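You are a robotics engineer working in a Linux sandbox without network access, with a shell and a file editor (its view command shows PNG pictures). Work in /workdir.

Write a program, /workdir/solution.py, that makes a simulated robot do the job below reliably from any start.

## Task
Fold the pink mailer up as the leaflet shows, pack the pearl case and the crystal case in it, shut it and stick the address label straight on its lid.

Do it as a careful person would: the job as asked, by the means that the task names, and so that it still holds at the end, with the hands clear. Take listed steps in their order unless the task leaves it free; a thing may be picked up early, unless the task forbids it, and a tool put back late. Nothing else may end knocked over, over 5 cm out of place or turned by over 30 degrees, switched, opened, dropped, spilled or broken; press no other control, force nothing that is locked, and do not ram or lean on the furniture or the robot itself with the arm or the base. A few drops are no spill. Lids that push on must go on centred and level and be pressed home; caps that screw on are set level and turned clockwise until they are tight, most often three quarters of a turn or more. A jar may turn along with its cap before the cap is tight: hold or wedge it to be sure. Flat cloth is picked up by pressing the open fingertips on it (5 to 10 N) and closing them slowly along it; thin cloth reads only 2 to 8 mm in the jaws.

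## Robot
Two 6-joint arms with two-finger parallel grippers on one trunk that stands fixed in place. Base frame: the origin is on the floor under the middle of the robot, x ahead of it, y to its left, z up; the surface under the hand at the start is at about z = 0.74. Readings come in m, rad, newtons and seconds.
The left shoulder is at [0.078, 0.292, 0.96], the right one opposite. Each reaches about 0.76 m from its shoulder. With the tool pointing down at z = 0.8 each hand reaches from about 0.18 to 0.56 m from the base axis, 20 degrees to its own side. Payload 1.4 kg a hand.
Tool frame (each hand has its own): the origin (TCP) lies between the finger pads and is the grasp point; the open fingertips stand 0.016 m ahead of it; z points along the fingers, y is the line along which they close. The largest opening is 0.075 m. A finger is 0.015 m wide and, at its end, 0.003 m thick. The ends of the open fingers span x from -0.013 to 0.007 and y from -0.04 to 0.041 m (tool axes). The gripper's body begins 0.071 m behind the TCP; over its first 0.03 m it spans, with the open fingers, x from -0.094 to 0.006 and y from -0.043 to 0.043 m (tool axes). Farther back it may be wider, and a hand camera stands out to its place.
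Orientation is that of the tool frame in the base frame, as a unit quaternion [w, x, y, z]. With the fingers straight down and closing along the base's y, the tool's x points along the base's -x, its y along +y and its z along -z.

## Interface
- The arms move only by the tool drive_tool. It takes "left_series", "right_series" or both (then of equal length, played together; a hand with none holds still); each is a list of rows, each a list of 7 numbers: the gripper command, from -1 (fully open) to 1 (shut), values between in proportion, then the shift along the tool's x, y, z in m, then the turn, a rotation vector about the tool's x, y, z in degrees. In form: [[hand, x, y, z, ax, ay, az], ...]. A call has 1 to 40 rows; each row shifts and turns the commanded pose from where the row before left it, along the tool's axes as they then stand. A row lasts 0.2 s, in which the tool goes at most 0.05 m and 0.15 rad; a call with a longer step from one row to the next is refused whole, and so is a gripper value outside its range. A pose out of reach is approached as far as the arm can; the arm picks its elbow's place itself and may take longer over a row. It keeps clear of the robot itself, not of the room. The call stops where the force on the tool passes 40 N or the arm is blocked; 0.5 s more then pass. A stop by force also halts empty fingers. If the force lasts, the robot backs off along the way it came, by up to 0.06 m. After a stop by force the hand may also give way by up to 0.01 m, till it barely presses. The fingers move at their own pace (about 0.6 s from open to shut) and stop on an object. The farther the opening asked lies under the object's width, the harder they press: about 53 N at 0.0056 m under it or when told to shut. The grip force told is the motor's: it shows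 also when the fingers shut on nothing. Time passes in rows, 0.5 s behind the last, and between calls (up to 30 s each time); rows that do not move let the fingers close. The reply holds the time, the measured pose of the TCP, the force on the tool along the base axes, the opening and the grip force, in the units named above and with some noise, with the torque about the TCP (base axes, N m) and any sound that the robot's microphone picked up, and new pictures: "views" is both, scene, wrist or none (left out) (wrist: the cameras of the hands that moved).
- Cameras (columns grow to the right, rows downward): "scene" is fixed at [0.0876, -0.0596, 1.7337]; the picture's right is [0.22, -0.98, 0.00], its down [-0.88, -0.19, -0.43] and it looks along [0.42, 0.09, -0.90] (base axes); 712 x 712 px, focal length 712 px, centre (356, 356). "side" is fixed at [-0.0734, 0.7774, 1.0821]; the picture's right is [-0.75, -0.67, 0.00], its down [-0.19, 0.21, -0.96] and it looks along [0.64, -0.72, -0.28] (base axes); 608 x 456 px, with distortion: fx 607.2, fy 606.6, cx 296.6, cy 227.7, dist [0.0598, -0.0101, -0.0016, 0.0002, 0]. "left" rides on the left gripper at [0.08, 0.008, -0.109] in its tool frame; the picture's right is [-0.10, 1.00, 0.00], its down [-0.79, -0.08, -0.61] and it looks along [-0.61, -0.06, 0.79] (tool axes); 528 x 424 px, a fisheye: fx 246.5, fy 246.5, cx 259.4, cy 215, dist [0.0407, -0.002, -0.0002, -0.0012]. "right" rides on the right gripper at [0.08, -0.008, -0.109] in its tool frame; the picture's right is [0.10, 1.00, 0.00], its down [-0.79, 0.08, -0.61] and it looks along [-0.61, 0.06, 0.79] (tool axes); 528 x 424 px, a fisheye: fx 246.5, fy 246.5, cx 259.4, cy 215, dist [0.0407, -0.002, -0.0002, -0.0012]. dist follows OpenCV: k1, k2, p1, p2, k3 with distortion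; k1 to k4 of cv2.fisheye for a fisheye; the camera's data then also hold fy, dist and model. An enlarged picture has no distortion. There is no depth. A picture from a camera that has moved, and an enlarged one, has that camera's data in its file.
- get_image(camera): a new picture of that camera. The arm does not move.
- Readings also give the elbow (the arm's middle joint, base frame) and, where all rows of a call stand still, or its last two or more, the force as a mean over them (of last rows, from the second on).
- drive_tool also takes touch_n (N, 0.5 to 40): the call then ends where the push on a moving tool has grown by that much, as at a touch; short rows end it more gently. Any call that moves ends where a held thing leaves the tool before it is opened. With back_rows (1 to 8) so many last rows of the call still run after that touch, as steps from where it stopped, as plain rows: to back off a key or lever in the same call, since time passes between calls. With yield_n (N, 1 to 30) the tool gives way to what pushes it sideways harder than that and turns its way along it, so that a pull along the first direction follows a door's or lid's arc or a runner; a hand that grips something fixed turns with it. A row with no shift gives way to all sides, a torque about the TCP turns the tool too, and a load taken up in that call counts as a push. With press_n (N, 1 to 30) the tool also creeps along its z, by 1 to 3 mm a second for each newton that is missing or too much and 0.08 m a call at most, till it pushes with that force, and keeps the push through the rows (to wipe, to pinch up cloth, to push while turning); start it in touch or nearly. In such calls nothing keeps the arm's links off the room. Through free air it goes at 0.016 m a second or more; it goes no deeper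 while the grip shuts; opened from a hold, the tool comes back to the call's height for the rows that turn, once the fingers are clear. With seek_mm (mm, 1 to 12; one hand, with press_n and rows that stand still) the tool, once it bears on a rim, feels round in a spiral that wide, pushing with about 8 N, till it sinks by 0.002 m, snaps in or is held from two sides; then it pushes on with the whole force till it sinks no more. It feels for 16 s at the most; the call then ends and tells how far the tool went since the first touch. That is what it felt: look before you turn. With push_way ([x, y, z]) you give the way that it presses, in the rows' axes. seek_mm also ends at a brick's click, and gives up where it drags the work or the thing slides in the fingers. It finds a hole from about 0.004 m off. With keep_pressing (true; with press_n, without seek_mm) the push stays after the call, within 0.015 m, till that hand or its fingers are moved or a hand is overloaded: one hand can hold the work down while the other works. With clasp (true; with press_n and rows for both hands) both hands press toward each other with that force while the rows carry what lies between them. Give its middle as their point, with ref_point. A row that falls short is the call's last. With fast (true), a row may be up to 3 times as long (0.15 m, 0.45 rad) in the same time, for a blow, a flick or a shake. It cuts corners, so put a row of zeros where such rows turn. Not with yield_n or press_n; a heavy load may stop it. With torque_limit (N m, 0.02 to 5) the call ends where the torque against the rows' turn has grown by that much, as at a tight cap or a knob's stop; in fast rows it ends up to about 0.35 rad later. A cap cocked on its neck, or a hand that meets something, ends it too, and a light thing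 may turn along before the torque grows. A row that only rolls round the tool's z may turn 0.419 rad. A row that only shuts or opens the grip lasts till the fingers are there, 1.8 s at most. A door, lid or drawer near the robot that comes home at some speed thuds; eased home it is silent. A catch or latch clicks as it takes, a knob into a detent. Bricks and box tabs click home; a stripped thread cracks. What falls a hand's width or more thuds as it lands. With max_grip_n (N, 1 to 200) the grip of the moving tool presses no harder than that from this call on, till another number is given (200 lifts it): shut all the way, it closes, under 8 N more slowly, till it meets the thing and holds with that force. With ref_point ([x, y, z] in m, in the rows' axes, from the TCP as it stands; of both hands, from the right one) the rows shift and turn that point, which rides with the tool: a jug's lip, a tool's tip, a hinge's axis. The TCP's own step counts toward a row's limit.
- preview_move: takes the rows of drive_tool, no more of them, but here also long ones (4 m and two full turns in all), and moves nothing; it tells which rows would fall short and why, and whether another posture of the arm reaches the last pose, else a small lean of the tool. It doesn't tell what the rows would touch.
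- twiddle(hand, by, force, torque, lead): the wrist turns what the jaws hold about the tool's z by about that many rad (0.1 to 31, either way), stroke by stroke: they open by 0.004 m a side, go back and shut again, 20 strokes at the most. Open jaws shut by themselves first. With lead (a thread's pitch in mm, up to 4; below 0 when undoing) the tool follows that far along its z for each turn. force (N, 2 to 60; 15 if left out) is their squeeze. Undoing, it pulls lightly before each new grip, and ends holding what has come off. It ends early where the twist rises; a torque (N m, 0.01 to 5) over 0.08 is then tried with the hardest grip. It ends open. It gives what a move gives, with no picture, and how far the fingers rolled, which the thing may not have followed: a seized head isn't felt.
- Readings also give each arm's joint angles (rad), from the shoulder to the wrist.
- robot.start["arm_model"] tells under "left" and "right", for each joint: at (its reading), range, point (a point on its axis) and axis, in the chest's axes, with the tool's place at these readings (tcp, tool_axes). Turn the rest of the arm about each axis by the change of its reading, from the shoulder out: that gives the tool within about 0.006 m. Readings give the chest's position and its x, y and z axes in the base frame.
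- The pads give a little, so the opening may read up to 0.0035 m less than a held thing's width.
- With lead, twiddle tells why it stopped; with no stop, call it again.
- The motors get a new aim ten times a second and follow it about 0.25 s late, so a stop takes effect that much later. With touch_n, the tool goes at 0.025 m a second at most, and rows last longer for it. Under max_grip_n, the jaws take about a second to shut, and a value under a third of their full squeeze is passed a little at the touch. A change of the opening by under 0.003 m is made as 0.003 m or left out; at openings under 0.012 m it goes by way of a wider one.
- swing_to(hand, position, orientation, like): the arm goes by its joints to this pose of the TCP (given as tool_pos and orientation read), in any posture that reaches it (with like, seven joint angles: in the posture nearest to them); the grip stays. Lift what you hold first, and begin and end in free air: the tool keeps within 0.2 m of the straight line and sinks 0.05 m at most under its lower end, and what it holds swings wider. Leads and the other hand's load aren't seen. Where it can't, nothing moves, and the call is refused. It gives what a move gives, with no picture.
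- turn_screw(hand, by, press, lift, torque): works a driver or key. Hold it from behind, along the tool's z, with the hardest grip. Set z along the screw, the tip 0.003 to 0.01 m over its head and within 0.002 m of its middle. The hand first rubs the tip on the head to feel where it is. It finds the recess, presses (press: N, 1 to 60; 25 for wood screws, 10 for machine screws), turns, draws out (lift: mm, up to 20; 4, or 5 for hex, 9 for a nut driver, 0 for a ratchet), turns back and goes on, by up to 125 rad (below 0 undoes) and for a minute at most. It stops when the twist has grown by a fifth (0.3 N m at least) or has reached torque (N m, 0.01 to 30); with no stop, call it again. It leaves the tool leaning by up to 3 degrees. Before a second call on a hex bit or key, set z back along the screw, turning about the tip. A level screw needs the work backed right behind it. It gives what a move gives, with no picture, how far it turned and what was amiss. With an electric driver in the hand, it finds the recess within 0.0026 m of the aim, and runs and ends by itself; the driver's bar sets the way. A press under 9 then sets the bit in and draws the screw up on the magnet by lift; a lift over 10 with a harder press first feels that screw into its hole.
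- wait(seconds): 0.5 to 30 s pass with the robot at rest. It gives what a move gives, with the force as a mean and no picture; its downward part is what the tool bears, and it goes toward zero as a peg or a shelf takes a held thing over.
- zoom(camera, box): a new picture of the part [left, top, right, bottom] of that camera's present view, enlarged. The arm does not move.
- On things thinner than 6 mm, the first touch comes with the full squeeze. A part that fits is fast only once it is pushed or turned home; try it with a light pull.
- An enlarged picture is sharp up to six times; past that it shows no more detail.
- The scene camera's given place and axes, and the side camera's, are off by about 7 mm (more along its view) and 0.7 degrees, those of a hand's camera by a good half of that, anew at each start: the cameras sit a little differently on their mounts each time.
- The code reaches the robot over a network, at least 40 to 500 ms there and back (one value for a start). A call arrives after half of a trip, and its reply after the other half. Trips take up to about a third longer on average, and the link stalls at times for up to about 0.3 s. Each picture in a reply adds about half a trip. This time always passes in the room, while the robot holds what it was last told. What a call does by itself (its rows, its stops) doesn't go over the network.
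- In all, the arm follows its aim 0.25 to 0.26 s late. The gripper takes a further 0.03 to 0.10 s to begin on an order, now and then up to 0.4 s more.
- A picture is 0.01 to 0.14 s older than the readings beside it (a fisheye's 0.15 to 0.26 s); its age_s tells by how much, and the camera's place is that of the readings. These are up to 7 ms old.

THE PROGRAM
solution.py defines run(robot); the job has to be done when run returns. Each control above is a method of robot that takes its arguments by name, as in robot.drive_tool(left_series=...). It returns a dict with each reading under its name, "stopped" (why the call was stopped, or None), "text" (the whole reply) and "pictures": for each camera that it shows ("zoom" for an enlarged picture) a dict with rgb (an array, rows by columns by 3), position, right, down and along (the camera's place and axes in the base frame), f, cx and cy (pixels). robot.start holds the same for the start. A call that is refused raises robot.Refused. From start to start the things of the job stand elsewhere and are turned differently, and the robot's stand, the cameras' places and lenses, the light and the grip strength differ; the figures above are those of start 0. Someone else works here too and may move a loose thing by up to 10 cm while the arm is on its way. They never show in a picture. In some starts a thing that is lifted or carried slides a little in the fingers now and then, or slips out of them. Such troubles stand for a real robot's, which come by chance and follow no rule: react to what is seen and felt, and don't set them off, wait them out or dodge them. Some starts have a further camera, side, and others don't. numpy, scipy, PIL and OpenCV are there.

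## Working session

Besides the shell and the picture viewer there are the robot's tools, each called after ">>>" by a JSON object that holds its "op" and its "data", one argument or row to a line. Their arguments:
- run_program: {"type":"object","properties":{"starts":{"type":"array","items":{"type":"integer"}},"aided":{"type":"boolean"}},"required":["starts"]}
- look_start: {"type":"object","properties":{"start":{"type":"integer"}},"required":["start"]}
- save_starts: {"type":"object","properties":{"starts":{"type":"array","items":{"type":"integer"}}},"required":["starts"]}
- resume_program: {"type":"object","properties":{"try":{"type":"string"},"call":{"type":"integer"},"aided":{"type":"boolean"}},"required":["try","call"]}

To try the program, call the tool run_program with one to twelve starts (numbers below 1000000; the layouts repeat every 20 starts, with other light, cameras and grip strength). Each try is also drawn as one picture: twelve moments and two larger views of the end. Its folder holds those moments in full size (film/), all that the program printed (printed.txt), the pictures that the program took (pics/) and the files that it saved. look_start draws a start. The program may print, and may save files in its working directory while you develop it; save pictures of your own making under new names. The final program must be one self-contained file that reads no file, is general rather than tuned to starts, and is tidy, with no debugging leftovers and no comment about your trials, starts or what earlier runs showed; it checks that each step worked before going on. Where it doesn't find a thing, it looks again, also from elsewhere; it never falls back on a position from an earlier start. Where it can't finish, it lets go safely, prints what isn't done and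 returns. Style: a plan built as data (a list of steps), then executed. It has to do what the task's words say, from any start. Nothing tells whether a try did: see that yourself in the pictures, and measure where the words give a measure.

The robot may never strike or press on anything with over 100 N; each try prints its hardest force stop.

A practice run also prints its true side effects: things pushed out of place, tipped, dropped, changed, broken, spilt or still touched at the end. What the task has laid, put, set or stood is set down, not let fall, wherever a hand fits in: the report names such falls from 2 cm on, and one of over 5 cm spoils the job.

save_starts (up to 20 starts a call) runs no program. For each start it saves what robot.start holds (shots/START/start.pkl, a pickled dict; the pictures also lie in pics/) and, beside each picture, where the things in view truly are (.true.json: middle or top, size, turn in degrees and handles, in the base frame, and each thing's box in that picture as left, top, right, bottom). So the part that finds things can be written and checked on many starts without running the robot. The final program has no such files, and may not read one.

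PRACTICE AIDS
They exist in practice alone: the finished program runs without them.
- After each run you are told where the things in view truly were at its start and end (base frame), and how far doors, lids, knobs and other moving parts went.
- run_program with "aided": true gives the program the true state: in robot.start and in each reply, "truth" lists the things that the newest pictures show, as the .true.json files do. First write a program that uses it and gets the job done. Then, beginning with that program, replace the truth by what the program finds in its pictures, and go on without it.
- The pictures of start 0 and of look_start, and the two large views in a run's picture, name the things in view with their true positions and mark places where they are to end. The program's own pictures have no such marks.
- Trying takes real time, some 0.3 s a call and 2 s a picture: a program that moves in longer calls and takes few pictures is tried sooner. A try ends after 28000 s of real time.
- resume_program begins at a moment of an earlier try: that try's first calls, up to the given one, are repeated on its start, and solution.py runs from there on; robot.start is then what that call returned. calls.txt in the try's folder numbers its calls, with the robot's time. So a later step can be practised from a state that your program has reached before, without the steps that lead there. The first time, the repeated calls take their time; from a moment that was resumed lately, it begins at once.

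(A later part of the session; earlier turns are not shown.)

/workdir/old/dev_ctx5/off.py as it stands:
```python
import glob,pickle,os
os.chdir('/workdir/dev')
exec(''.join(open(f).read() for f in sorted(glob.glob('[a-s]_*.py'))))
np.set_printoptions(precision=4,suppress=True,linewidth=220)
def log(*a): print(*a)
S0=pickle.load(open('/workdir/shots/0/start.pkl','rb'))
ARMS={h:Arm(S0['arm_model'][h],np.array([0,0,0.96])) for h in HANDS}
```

```bash
cd /workdir/dev; ls; wc -l [a-s]_*.py; cat fin; cat bld; cat off.py; cat looks.py
```

```text
a_core.py
aims.pkl
ap
attic
b_rig.py
beam.pkl
bld
c_flat.py
clr.py
d_cal.py
dry
dryall
e_card.py
ed.py
exp1.py
f_see.py
fin
fl.py
g_room.py
lg
lk.py
lk2.py
lk3.py
lk4.py
looks.py
m_moves.py
mem.py
mont
n_cases.py
off.py
p_job.py
seg
sm
snap
snaps
t1.py
t10.py
t11.py
t12.py
t13.py
t14.py
t15.py
t16.py
t17.py
t18.py
t19.py
t2.py
t20.py
t21.py
t22.py
t23.py
t24.py
t25.py
t26.py
t27.py
t28.py
t29.py
t3.py
t30.py
t31.py
t32.py
t4.py
t5.py
t6.py
t7.py
t8.py
t9.py
t_bm.py
t_fd.py
t_tr.py
t_v.py
vl.py
x_cal2.py
x_exp.py
x_f1.py
x_flip.py
x_lab.py
x_lk2.py
x_lk3.py
x_lk4.py
x_lock.py
x_p3.py
x_peel.py
x_peel2.py
x_peel3.py
x_prev.py
x_split.py
x_t1.py
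x_tilt.py
x_tr.py
x_truth.py
y_dev.py
   260 a_core.py
   190 b_rig.py
   123 c_flat.py
   129 d_cal.py
    66 e_card.py
   402 f_see.py
    76 g_room.py
   433 m_moves.py
   123 n_cases.py
   672 p_job.py
  2474 total
#!/usr/bin/env python3
"""fin [OUT]: build the final solution without the dev harness and its log calls"""
import sys,glob,os,re
os.chdir('/workdir/dev')
src=''.join(open(f).read() for f in sorted(glob.glob('[a-s]_*.py')))
src=''.join(l for l in src.splitlines(True) if not re.match(r'\s*log(_\w+)?\(',l))
compile(src,'solution.py','exec'); out=sys.argv[1] if sys.argv[1:] else '/workdir/solution.py'; open(out,'w').write(src); print('final',len(src),src.count('\n'),'lines')
#!/usr/bin/env python3
"""bld [-r RUN STEP] [-s STOP] extra.py ... : build dev solution from parts ([a-x]_*.py) + extras; prints the resume call"""
import sys,glob,os,pickle,base64,zlib,py_compile,re
os.chdir('/workdir/dev'); a=sys.argv[1:]; res='None'; stop=99
while a and a[0] in('-r','-s'):
    if a[0]=='-r':
        run=glob.glob('/workdir/runs/'+a[1]+'*')[0]; raw=open(f'{run}/ck_{int(a[2]):02d}.pkl','rb').read(); res=repr(base64.b64encode(zlib.compress(raw)).decode())
        print('resume: try',os.path.basename(run),'call',pickle.loads(raw)[2]); a=a[3:]
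    else: stop=int(a[1]); a=a[2:]
parts=[f for f in sorted(glob.glob('[a-s]_*.py'))]
src=''.join(open(f).read() for f in parts+['y_dev.py']+a)+f'\nSTOP={stop}\nRESUME={res}\n'
compile(src,'solution.py','exec'); open('/workdir/solution.py','w').write(src); print('built',len(src))
import glob,pickle,os,json
os.chdir('/workdir/dev')
exec(''.join(open(f).read() for f in sorted(glob.glob('[a-s]_*.py'))+['y_dev.py']))
def log(*a): print(*a)
def shot(L):
    S=pickle.load(open(f'/workdir/shots/{L}/start.pkl','rb')); S['truth']=[t for f in glob.glob(f'/workdir/shots/{L}/pics/*.true.json') for t in json.load(open(f))['things']]
    class R: start=S; Refused=Exception
    _P[0]=Proxy(R); job=Job(_P[0]); job.poses['mailer']=tpose('mailer'); l=job.poses['label']=tpose('address label')
    for n in CASES: job.poses[n]=tpose(n)
    job.room=Room(list(job.rig.lenses.values()),job.poses['mailer'],Block(l+0.0428*heading(l[2]+90),(0.12,0.118,0.075)))
    return job
def ck(run,i):
    d=pickle.load(open(glob.glob(f'/workdir/runs/{run}*')[0]+f'/ck_{i:02d}.pkl','rb')); return restore(d[0],None)
def load(run):
    d=glob.glob(f'/workdir/runs/{run}*')[0]; f=open(d+'/looks.pkl','rb'); out=[]
    while True:
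        try: r=pickle.load(f)
        except EOFError: return out
        r['dir']=d; out.append(r)
def views_of(r):
    vs=[]
    for m in r['views']:
        v=make(View,m); v.doubt=0.002 if v.model=='fisheye' else 0.0005; v.rgb=cv2.imread(picfile(r['dir'],m['call']))[...,::-1].copy(); vs.append(v)
    return vs
def tile(ims,cols,size=None,name='m'):
    if size: ims=[cv2.resize(i,None,fx=size/i.shape[1],fy=size/i.shape[1],interpolation=cv2.INTER_AREA) for i in ims]
    W=max(i.shape[1] for i in ims); rows=[]
    for k in range(0,len(ims),cols):
        r=ims[k:k+cols]; R=np.zeros((max(i.shape[0] for i in r),W*cols,3),np.uint8)
        for j,i in enumerate(r): R[:i.shape[0],j*W:j*W+i.shape[1]]=i
        rows.append(R)
    cv2.imwrite(f'/workdir/view/{name}.png',np.vstack(rows)[...,::-1])
_PF={}
def picfile(d,call):
    if d not in _PF:
        calls=[int(l.split()[0]) for l in open(d+'/calls.txt') if l.split()[-1] in('get_image','zoom')]
        fs=sorted((f for f in glob.glob(d+'/pics/*.png') if not os.path.basename(f).startswith('000')),key=lambda f:int(os.path.basename(f).split('_')[0]))
        _PF[d]=dict(zip(calls[::-1],fs[::-1]))
    return _PF[d][call]
def draw(vs,edges,kind=OF_CARD):
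    ims=[]
    for v,e in zip(vs,edges):
        im=v.rgb.copy()
        if len(e.part):
            p=v.project(e.points); m,_=steps_across(v,e,np.linspace(-1,1,3)*0.0008*v.scale(e.points),kind)
            for q,g in zip(p,m.max(1)): cv2.circle(im,tuple(((q-0.5)*4).astype(int).tolist()),4,(0,255,0) if g>1.2 else (0,0,255),-1,cv2.LINE_AA,2)
        ims.append(im)
    return ims
```

```bash
cd /workdir/dev; cat f_see.py
```

```text
# ---------------------------------------------------------------- colours

WOOD = np.array([0.105, 0.087])


class Colours:
    """What each pixel of a view looks like, with the camera's colour cast taken out."""

    def __init__(self, rgb):
        red, green, blue = np.moveaxis(cv2.GaussianBlur(rgb.astype(np.float32), (0, 0), 0.8), -1, 0)
        self.light = (red + green + blue) / 3
        tint = np.stack([red - green, green - blue], -1) / (3 * self.light + 15)[..., None]
        table = (np.abs(tint - WOOD) < 0.04).all(-1) & (self.light > 40)
        if table.mean() > 0.02:
            tint -= np.median(tint[table], 0) - WOOD
        self.red, self.yellow = tint[..., 0], tint[..., 1]
        self.wood = ramp(self.red, 0.05, 0.08) * ramp(self.yellow, 0.035, 0.065) * ramp(self.light, 15, 35)
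        self.pink = ramp(self.red, 0.045, 0.075) * (1 - ramp(self.yellow, 0.025, 0.06)) * ramp(self.light, 18, 35)
        self.ground = np.minimum(self.wood + self.pink, 1)
        self.anything = np.ones_like(self.ground)
        self.usual = np.median(self.light[table]) if table.any() else 100.0
        self.look = np.stack([np.log(self.light + 12), 4 * self.red, 6 * self.yellow], -1)

    @cached_property
    def white(self):
        return ramp(self.light / self.usual, 1.15, 1.4) * (1 - ramp(np.hypot(self.red, self.yellow), 0.04, 0.07))

    @cached_property
    def dark(self):
        return (1 - ramp(self.light / self.usual, 0.9, 1.2)) * (1 - ramp(np.hypot(self.red, self.yellow), 0.05, 0.08))

    @cached_property
    def blue(self):
        return ramp(-self.yellow, 0.04, 0.09) * (1 - ramp(self.red, 0.0, 0.04))

    @cached_property
    def green(self):
        return ramp(-self.red, 0.04, 0.1) * ramp(self.yellow, -0.01, 0.03)


def ramp(values, low, high):
    return np.clip((values - low) / (high - low), 0, 1).astype(np.float32)


# ---------------------------------------------------------------- fitting models to edges

Edges = namedtuple('Edges', 'points along inward part')
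OF_CARD, OF_BLOCK, OF_LABEL = ('pink', 'anything'), ('anything', 'ground'), ('white', 'anything')   # what lies inside and outside an edge


def border(outline, step, margin=1.5):
    """Points along a flat polygon's sides, with the directions along them and into it."""
    outline = np.array(outline, float)
    hand = np.sign(cv2.contourArea(outline.astype(np.float32), True))
    rows = []
    for a, b in zip(outline, np.roll(outline, -1, 0)):
        length, way = np.linalg.norm(b - a), np.r_[unit(b - a), 0]
        count = int((length - 2 * margin) / step + 0.7)
        rows += [(np.r_[a, 0] + way * (length / 2 + step * (i - (count - 1) / 2)), way, hand * np.cross(UP, way)) for i in range(count)]
    return [np.array(column) for column in zip(*rows)]


def steps_across(view, edges, offsets, kind):
    """How plain a step of colour there is at each offset (px) outward of edge points, and how the offset grows as they move."""
    pixels = view.project(edges.points)
    moves = np.stack([view.project(edges.points + 1e-4 * axis) - pixels for axis in np.eye(3)], 1) / 1e-4
    tangent, inward = (np.einsum('nk,nkj->nj', way, moves) for way in (edges.along, edges.inward))
    normal = unit(np.c_[-tangent[:, 1], tangent[:, 0]])
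    normal = normal[:, None] * -np.sign((inward * normal).sum(1))[:, None, None]
    lines, colours = pixels[:, None] + offsets[:, None] * normal, view.colours
    merit = np.linalg.norm(view.sample(colours.look, lines - 1.3 * normal) - view.sample(colours.look, lines + 1.3 * normal), axis=-1) / 0.12
    for name, side in zip(kind, (-2.3, 2.3)):
        merit *= view.sample(getattr(colours, name), lines + side * normal)
    return merit * view.inside(pixels, 8)[:, None], (moves * normal).sum(-1)


def support(views, edges, kind=OF_CARD, slack=0.0008):
    """For each edge point that no arm hides, between 0 and 1, how well its view bears it out."""
    shares = [np.zeros(0)]
    for view, seen in zip(views, edges):
        if len(seen.part):
            merit, _ = steps_across(view, seen, np.linspace(-1, 1, 3) * slack * view.scale(seen.points), kind)
            pixels = view.project(seen.points[:, None] + seen.inward[:, None] * [[0.003], [-0.003]])
            free = view.sample(view.colours.white if kind == OF_LABEL else view.colours.ground, pixels).max(1) > 0.5
            shares.append(ramp(merit.max(1), 0.6, 2)[free & view.inside(pixels, 8).all(1)])
    return np.concatenate(shares)


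def vote(views, edges, motions, changes, kind=OF_CARD):
    """Of these small changes of the state, the one that lays most edge points on steps of colour."""
    votes = np.zeros(len(changes))
    for view, seen in zip(views, edges):
        if len(seen.part):
            stride = max(1.0, 0.001 * view.scale(seen.points))
            merit, slope = steps_across(view, seen, np.arange(-24, 25) * stride, kind)
            offsets = np.einsum('nk,njk->nj', slope, motions(seen)[:, :changes.shape[1]]) @ changes.T / stride
            merit = cv2.blur(ramp(merit, 0.6, 2), (3, 1))
            votes += np.take_along_axis(merit, np.clip(offsets.round().astype(int) + 24, 0, 48), 1).sum(0)
    return changes[np.argmax(votes)] * votes.any()


def refine(views, edges, motions, spread, state, expected, reach, kind=OF_CARD):
    """One step that brings edges nearer to where the views show them; each view may be a little off by itself.

    `motions(edges)` tells how their points move with each value of the state.
    """
    rows, misses = [np.zeros((0, len(state) + 3 * len(views)))], [np.zeros(0)]
    for i, (view, seen) in enumerate(zip(views, edges)):
        if len(seen.part):
            scale, line = view.scale(seen.points), np.linspace(-1, 1, 21)
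            merit, slope = steps_across(view, seen, line * (reach * scale + 1), kind)
            miss, good = peaks(np.sqrt(merit) * (1 - 0.4 * line ** 2), line * (reach * scale + 1))
            own = np.zeros((len(miss), 3 * len(views)))
            own[:, 3 * i:3 * i + 3] = slope * view.doubt
            noise = np.hypot(0.6, scale * max(0.0005, reach / 4))
            rows.append(np.c_[np.einsum('nk,njk->nj', slope, motions(seen)) * spread, own][good] / noise)
            misses.append(miss[good] / noise)
    pull = np.r_[(expected - state) / spread, np.zeros(3 * len(views))]
    change, _ = robust_step(np.vstack(rows), np.concatenate(misses), 1.0, 4 * np.eye(len(pull)), 4 * pull)
    return state + change[:len(state)] * spread


NUDGES = np.mgrid[-7:8, -7:8, -4:5].reshape(3, -1).T * [0.002, 0.002, 1.0]


def turned_about(points, pivot, axis):
    """How points move per degree of a turn."""
    return np.radians(np.cross(axis, points - pivot))


def sliding(points, pose):
    """How the points of a thing on the table move with its x, y and turn."""
    return np.stack(np.broadcast_arrays(X, Y, turned_about(points, placed(pose)[0], UP)), 1)


# ---------------------------------------------------------------- the folded mailer in pictures

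CREASES = list(PANELS)[1:]


def carriers(name):
    """The creases that a panel turns with."""
    return [] if name == 'base' else carriers(PANELS[name][0]) + [name]


CARRIED = np.array([[crease in carriers(name) for crease in CREASES] for name in PANELS])
CONVEX = [ConvexHull(outline).equations for *_, outline in PANELS.values()]


def trace_panels():
    """The borders of all panels and slots on the flat blank (mm), and for each point the crease that it lies on, or -1."""
    parts = [(i, border(outline, 4.0)) for i, (*_, outline) in enumerate(PANELS.values())]
    parts += [(0, (points, along, -inward)) for points, along, inward in (border(1000 * slot, 4.0) for slot in SLOTS)]
    rim = Edges(*(np.vstack([part[k] for _, part in parts]) for k in range(3)), np.concatenate([[i] * len(part[0]) for i, part in parts]))
    creases = np.full(len(rim.part), -1)
    for i, (name, (parent, point, way, outline)) in list(enumerate(PANELS.items()))[1:]:
        across = np.array([-way[1], way[0]])
        ends = [at for at in outline if abs((np.array(at) - point) @ way) < 0.5] @ across
        on = (np.abs((rim.points[:, :2] - point) @ way) < 0.5) & (np.abs(rim.points[:, :2] @ across - ends.mean()) < np.ptp(ends) / 2)
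        creases[on & np.isin(rim.part, [i, list(PANELS).index(parent)])] = i - 1
    return rim, creases


RIM, ON_CREASE = trace_panels()


def folded(state):
    """Each panel's turn and shift (mm) in the base frame, for a state: the mailer's pose and then its creases' angles."""
    origin, axes = placed(state[:3])
    turns, shifts = map(np.array, zip(*fold(dict(zip(CREASES, state[3:]))).values()))
    return axes @ turns, shifts @ axes.T + 1000 * origin


def unhidden(view, turns, shifts, points, own=-1):
    """Which points (mm) no panel but their own hides from the view."""
    local = (np.vstack([points, 1000 * view.position]) - shifts[:, None]) @ turns
    share = (PIVOT - local[:, :-1, 2]) / (local[:, -1:, 2] - local[:, :-1, 2] + 1e-9)
    hits = local[:, :-1, :2] + share[..., None] * (local[:, -1:, :2] - local[:, :-1, :2])
    return np.all([(share[i] < 0) | (share[i] > 1) | (own == i) | ((hits[i] @ sides[:, :2].T + sides[:, 2]).max(1) > 0.5)
                   for i, sides in enumerate(CONVEX)], 0)


def card_edges(views, state, panels=None):
    """For each view, the borders of those faces of the panels that it can see."""
    turns, shifts = folded(state)
    plain = np.r_[np.abs(state[3:]), 90][ON_CREASE] > 35
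    rim = Edges(*(column[plain if panels is None else plain & panels[RIM.part]] for column in RIM))
    points, along, inward = (np.einsum('nij,nj->ni', turns[rim.part], column) for column in rim[:3])
    normal = turns[rim.part, :, 2]
    points += shifts[rim.part] + PIVOT * normal
    edges = []
    for view in views:
        eye = 1000 * view.position
        facing = (unit(eye - points) * normal).sum(1)
        face = points + PIVOT * np.sign(facing)[:, None] * normal
        free = (np.abs(facing) > 0.12) & (face[:, 2] > 1000 * TABLE - 1) & ((face - eye) @ view.axes[:, 2] > 20)
        free &= unhidden(view, turns, shifts, face + 2 * inward, rim.part)
        edges.append(Edges(face[free] / 1000, along[free], inward[free], rim.part[free]))
    return edges


def card_motions(state):
    turns, shifts = folded(state)
    pivots = np.array([turns[i] @ (*PANELS[name][1], PIVOT) + shifts[i] for i, name in enumerate(CREASES, 1)]) / 1000
    axes = np.array([turns[i] @ np.cross((*PANELS[name][2], 0), UP) for i, name in enumerate(CREASES, 1)])
    return lambda edges: np.concatenate([sliding(edges.points, state[:3]),
                                         turned_about(edges.points[:, None], pivots, axes) * CARRIED[edges.part, :, None]], 1)


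def cover_score(views, points):
    """How well sets of points fall on pink rather than on the table."""
    total = 0
    for view in views:
        colours = view.colours
        total = total + view.sample(cv2.blur(0.5 * colours.pink - colours.wood, (3, 3)), view.project(points))
    return total / len(views)


def place_card(views, state, doubtful):
    """The pose near the given one at which the card, folded as it is, covers the pink best."""
    turns, shifts = folded(np.r_[0, 0, 0, state[3:]])
    part, flat = RIM.part[::5], (RIM.points + 2.5 * RIM.inward + PIVOT * UP)[::5]
    points = (np.einsum('nij,nj->ni', turns[part], flat) + shifts[part]) / 1000 - TABLE * UP
    weights = np.where(doubtful[part], 0.25, 1.0)
    pose, steps = state[:3], np.mgrid[-2:3, -2:3, -2:3].reshape(3, -1).T
    for size in (0.03, 0.02, 0.012, 0.007, 0.004, 0.002):
        poses = pose + steps * size * np.array([1, 1, 400])
        pose = poses[np.argmax(cover_score(views, in_room(poses, points)) @ weights / weights.sum()
                               - np.abs(poses - state[:3]) @ [0.15, 0.15, 0.0004])]
    return pose


def pink_middle(views, pose, angles):
    """The pose that puts the card's middle where the views agree on most pink."""
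    points = card_points(angles)
    spots = summits(density(views, 'pink', np.median(points[:, 2]), 0.15), 1, 0.02)
    return pose + np.r_[spots[0] - in_room(pose, points).mean(0)[:2], 0] if len(spots) else pose


def search_crease(views, state, k, changed):
    """The angle of one crease that the edges of its panels bear out best; one that was left alone has to be seen elsewhere to change."""
    def merit(angle):
        trial = np.r_[state[:3 + k], angle, state[4 + k:]]
        borne = (support(views, card_edges(views, trial, CARRIED[:, k]), slack=0.0015) - 0.55).sum()
        return borne - min(abs(angle - state[3 + k]), 10) / 10 * (2 if changed else 12)

    best = max([state[3 + k], *(np.arange(-30, 100, 2.5) if CREASES[k] in ('back', 'lid') else range(0, 151, 5))], key=merit)
    return best if changed or merit(best) > -6 else state[3 + k]


def snapped(angles, locked):
    """The angles with those of the locked side walls, and of what they hold, made exact."""
    for side in locked:
        angles = angles | {f'{side} {name}': 89.7 for name in ('outer', 'top', 'inner', 'front ear', 'back ear')}
        angles.update(back=90.0, lid=min(angles['lid'] + angles['back'] - 90, 91.0))
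    return angles


def find_card(views, pose, angles, bent=(), doubt=0.01):
    """The mailer's pose and creases near those expected, and the share of its edges that the views bear out."""
    state = np.r_[pose, [angles[name] for name in CREASES]]
    changed = np.isin(CREASES, list(bent))
    doubtful = CARRIED[:, changed].any(1)

    def settle(state, reaches, panels=None):
        loose = changed | (np.abs(state[3:]) > 4)
        spread, expected = np.r_[doubt, doubt, 500 * doubt, np.where(changed, 8, np.where(loose, 4, 0.7))], state * np.r_[1, 1, 1, loose]
        for reach in reaches:
            state = refine(views, card_edges(views, state, panels), card_motions(state), spread, state, expected, reach)
        return state

    def start_from(pose):
        trial = np.r_[pose, state[3:]]
        trial[:3] += vote(views, card_edges(views, trial, ~doubtful), card_motions(trial), NUDGES)
        return settle(trial, (0.003, 0.002), ~doubtful)

    state = max([start_from(pose), start_from(place_card(views, state, doubtful))],
                key=lambda trial: (support(views, card_edges(views, trial, ~doubtful)) - 0.3).sum())
    for k in range(len(CREASES)):
        shares = support(views, card_edges(views, state, np.arange(len(PANELS)) == k + 1))
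        if changed[k] or len(shares) > 15 and shares.mean() < 0.5:
            state[3 + k] = search_crease(views, state, k, changed[k])
    state = settle(state, (0.003, 0.002, 0.0012, 0.0012))
    shares = support(views, card_edges(views, state))
    return state[:3], dict(zip(CREASES, state[3:])), shares.sum() / (len(shares) + 40)


# ---------------------------------------------------------------- the cases and the label in pictures

CASES = {'pearl case': (0.070, 0.042, 0.016), 'crystal case': (0.056, 0.046, 0.016)}
HUES = {'pearl case': 'blue', 'crystal case': 'green'}
LABEL = (0.06, 0.08)
FEEDER = (0.12, 0.118, 0.075)
FEEDER_BEHIND = 0.0428      # from the label's middle to the feeder's, along the label's y
LABEL_RIM = border(np.array([(-500, -500), (500, -500), (500, 500), (-500, 500)]) * LABEL, 3.0)


def block_edges(views, pose, size, foot=0.0):
    """For each view, the outline of an upright block against what is behind it."""
    (origin, axes), half, edges = placed(pose), np.array(size) / 2, []
    middle = origin + (foot + half[2]) * UP
    for view in views:
        eye, rows = (view.position - middle) @ axes, []
        for (along, a, b), i, j in product(permutations(range(3)), (-1, 1), (-1, 1)):
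            if i * eye[a] > half[a] and j * eye[b] <= half[b]:
                ways = axes.T[[along, a, b]]
                rows += [(middle + [t, i * half[a], j * half[b]] @ ways, ways[0], -j * ways[2], 0)
                         for t in np.arange(0.004 - half[along], half[along] - 0.003, 0.003)]
        edges.append(Edges(*map(np.array, zip(*rows))))
    return edges


def label_edges(views, pose, height):
    points, along, inward = LABEL_RIM
    axes = placed(pose)[1]
    return [Edges(in_room(pose, points / 1000 + height * UP), along @ axes.T, inward @ axes.T, np.zeros(len(points), int))] * len(views)


def feeder_pose(label):
    return label + FEEDER_BEHIND * heading(label[2] + 90)


def borne_out(views, edges, kind, slack=0.0008):
    shares = support(views, edges, kind, slack)
    return shares.sum() / (len(shares) + 15)


def fit_outline(views, outline, kind, pose):
    """The pose near the given one at which `outline(pose)` fits the views, and the share of it that they bear out."""
    def motions(edges):
        return sliding(edges.points, pose)

    pose = pose + vote(views, outline(pose), motions, NUDGES * [1, 1, 2.5], kind)
    for reach in (0.003, 0.002, 0.001):
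        pose = refine(views, outline(pose), motions, np.array([0.01, 0.01, 8]), pose, pose, reach, kind)
    return pose, borne_out(views, outline(pose), kind)


def seeming_shift(view, edges, kind, pivot):
    """How far aside from where they are expected one view shows these edges, at the pivot, and the share that it then bears out."""
    def shifted(state):
        return [edges._replace(points=pivot + (edges.points - pivot) @ rot(np.radians(state[[4, 5, 2]])).T + state[[0, 1, 3]])]

    def motions(seen):
        about_x, about_y, about_z = (turned_about(seen.points, pivot, axis) for axis in np.eye(3))
        return np.stack(np.broadcast_arrays(X, Y, about_z, UP, about_x, about_y), 1)

    def fit(state):
        for reach in (0.004, 0.003, 0.002, 0.0012):
            state = refine([view], shifted(state), motions, np.array([0.003, 0.003, 1.0, 0.0004, 0.5, 0.5]), state, 0 * state, reach, kind)
        return np.r_[state[:2], 0], borne_out([view], shifted(state), kind)

    view.doubt = 0.0
    fits = fit(np.zeros(6)), fit(np.r_[vote([view], [edges], motions, NUDGES, kind), 0, 0, 0])
    return max(fits, key=lambda one: one[1] - 5 * np.linalg.norm(one[0]))


def density(views, hue, height, width):
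    """A map of how much of a colour the views show round each place at this height."""
    cells = 2 * int(width / CELL / 2) + 1
    return sum(cv2.blur(view.from_above(getattr(view.colours, hue), height), (cells, cells)) for view in views)


def summits(chart, count, least):
    """The highest places of a map that lie apart from each other."""
    tops = (chart >= cv2.dilate(chart, np.ones((13, 13), np.uint8))) & (chart > least)
    return GRID[tops][np.argsort(-chart[tops])[:count], :2]


def case_edges(views, name, pose, card):
    """For each view, as much of a case's outline as the card in this state leaves to be seen."""
    outlines, panels = block_edges(views, pose, CASES[name], CARD / 2), folded(card)
    shown = [unhidden(view, *panels, 1000 * edges.points, 0) for view, edges in zip(views, outlines)]
    return [Edges(*(column[free] for column in edges)) for edges, free in zip(outlines, shown)]


def find_case(views, name, card, last=None):
    """Where a case lies, at its last place or anywhere else, and how well the views bear that out."""
    def patches(hue):       # of a case's size, with none of the hue round them
        return np.maximum(density(views, hue, 0.011, 0.05) - 2 * density(views, hue, 0.011, 0.12), 0)

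    chart = sum((1 if case == name else -1) * patches(hue) for case, hue in HUES.items()) * ramp(density(views, 'ground', 0, 0.15), 0.3, 1)
    starts = [np.r_[spot, angle] for spot in summits(chart, 3, max(0.4 * chart.max(), 0.08)) for angle in range(0, 180, 20)]
    fits = [fit_outline(views, lambda pose: case_edges(views, name, pose, card), OF_BLOCK, start) for start in starts + [last] if start is not None]
    return max(fits, key=lambda fit: fit[1], default=(None, 0))


def fit_label(views, pose, height=FEEDER[2]):
    return fit_outline(views, lambda pose: label_edges(views, pose, height), OF_LABEL, pose)


def find_label(views):
    """Where the label lies on its feeder, and how well the views bear both out."""
    chart = density(views, 'white', FEEDER[2], 0.06) * density(views, 'dark', FEEDER[2], 0.15)
    spots = summits(chart, 5, 0.15 * chart.max() + 0.02)
    fits = [fit_label(views, np.r_[spot, angle]) for spot in spots for angle in range(0, 180, 20)]
    rated = [(pose + spin * UP, share, borne_out(views, block_edges(views, feeder_pose(pose + spin * UP), FEEDER), OF_BLOCK, 0.002))
             for pose, share in fits for spin in (0, 180) if share > 0.4]
    pose, share, feeder = max(rated, key=lambda fit: fit[1] + fit[2], default=(None, 0, 0))
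    return pose, min(share, feeder + 0.2)
```

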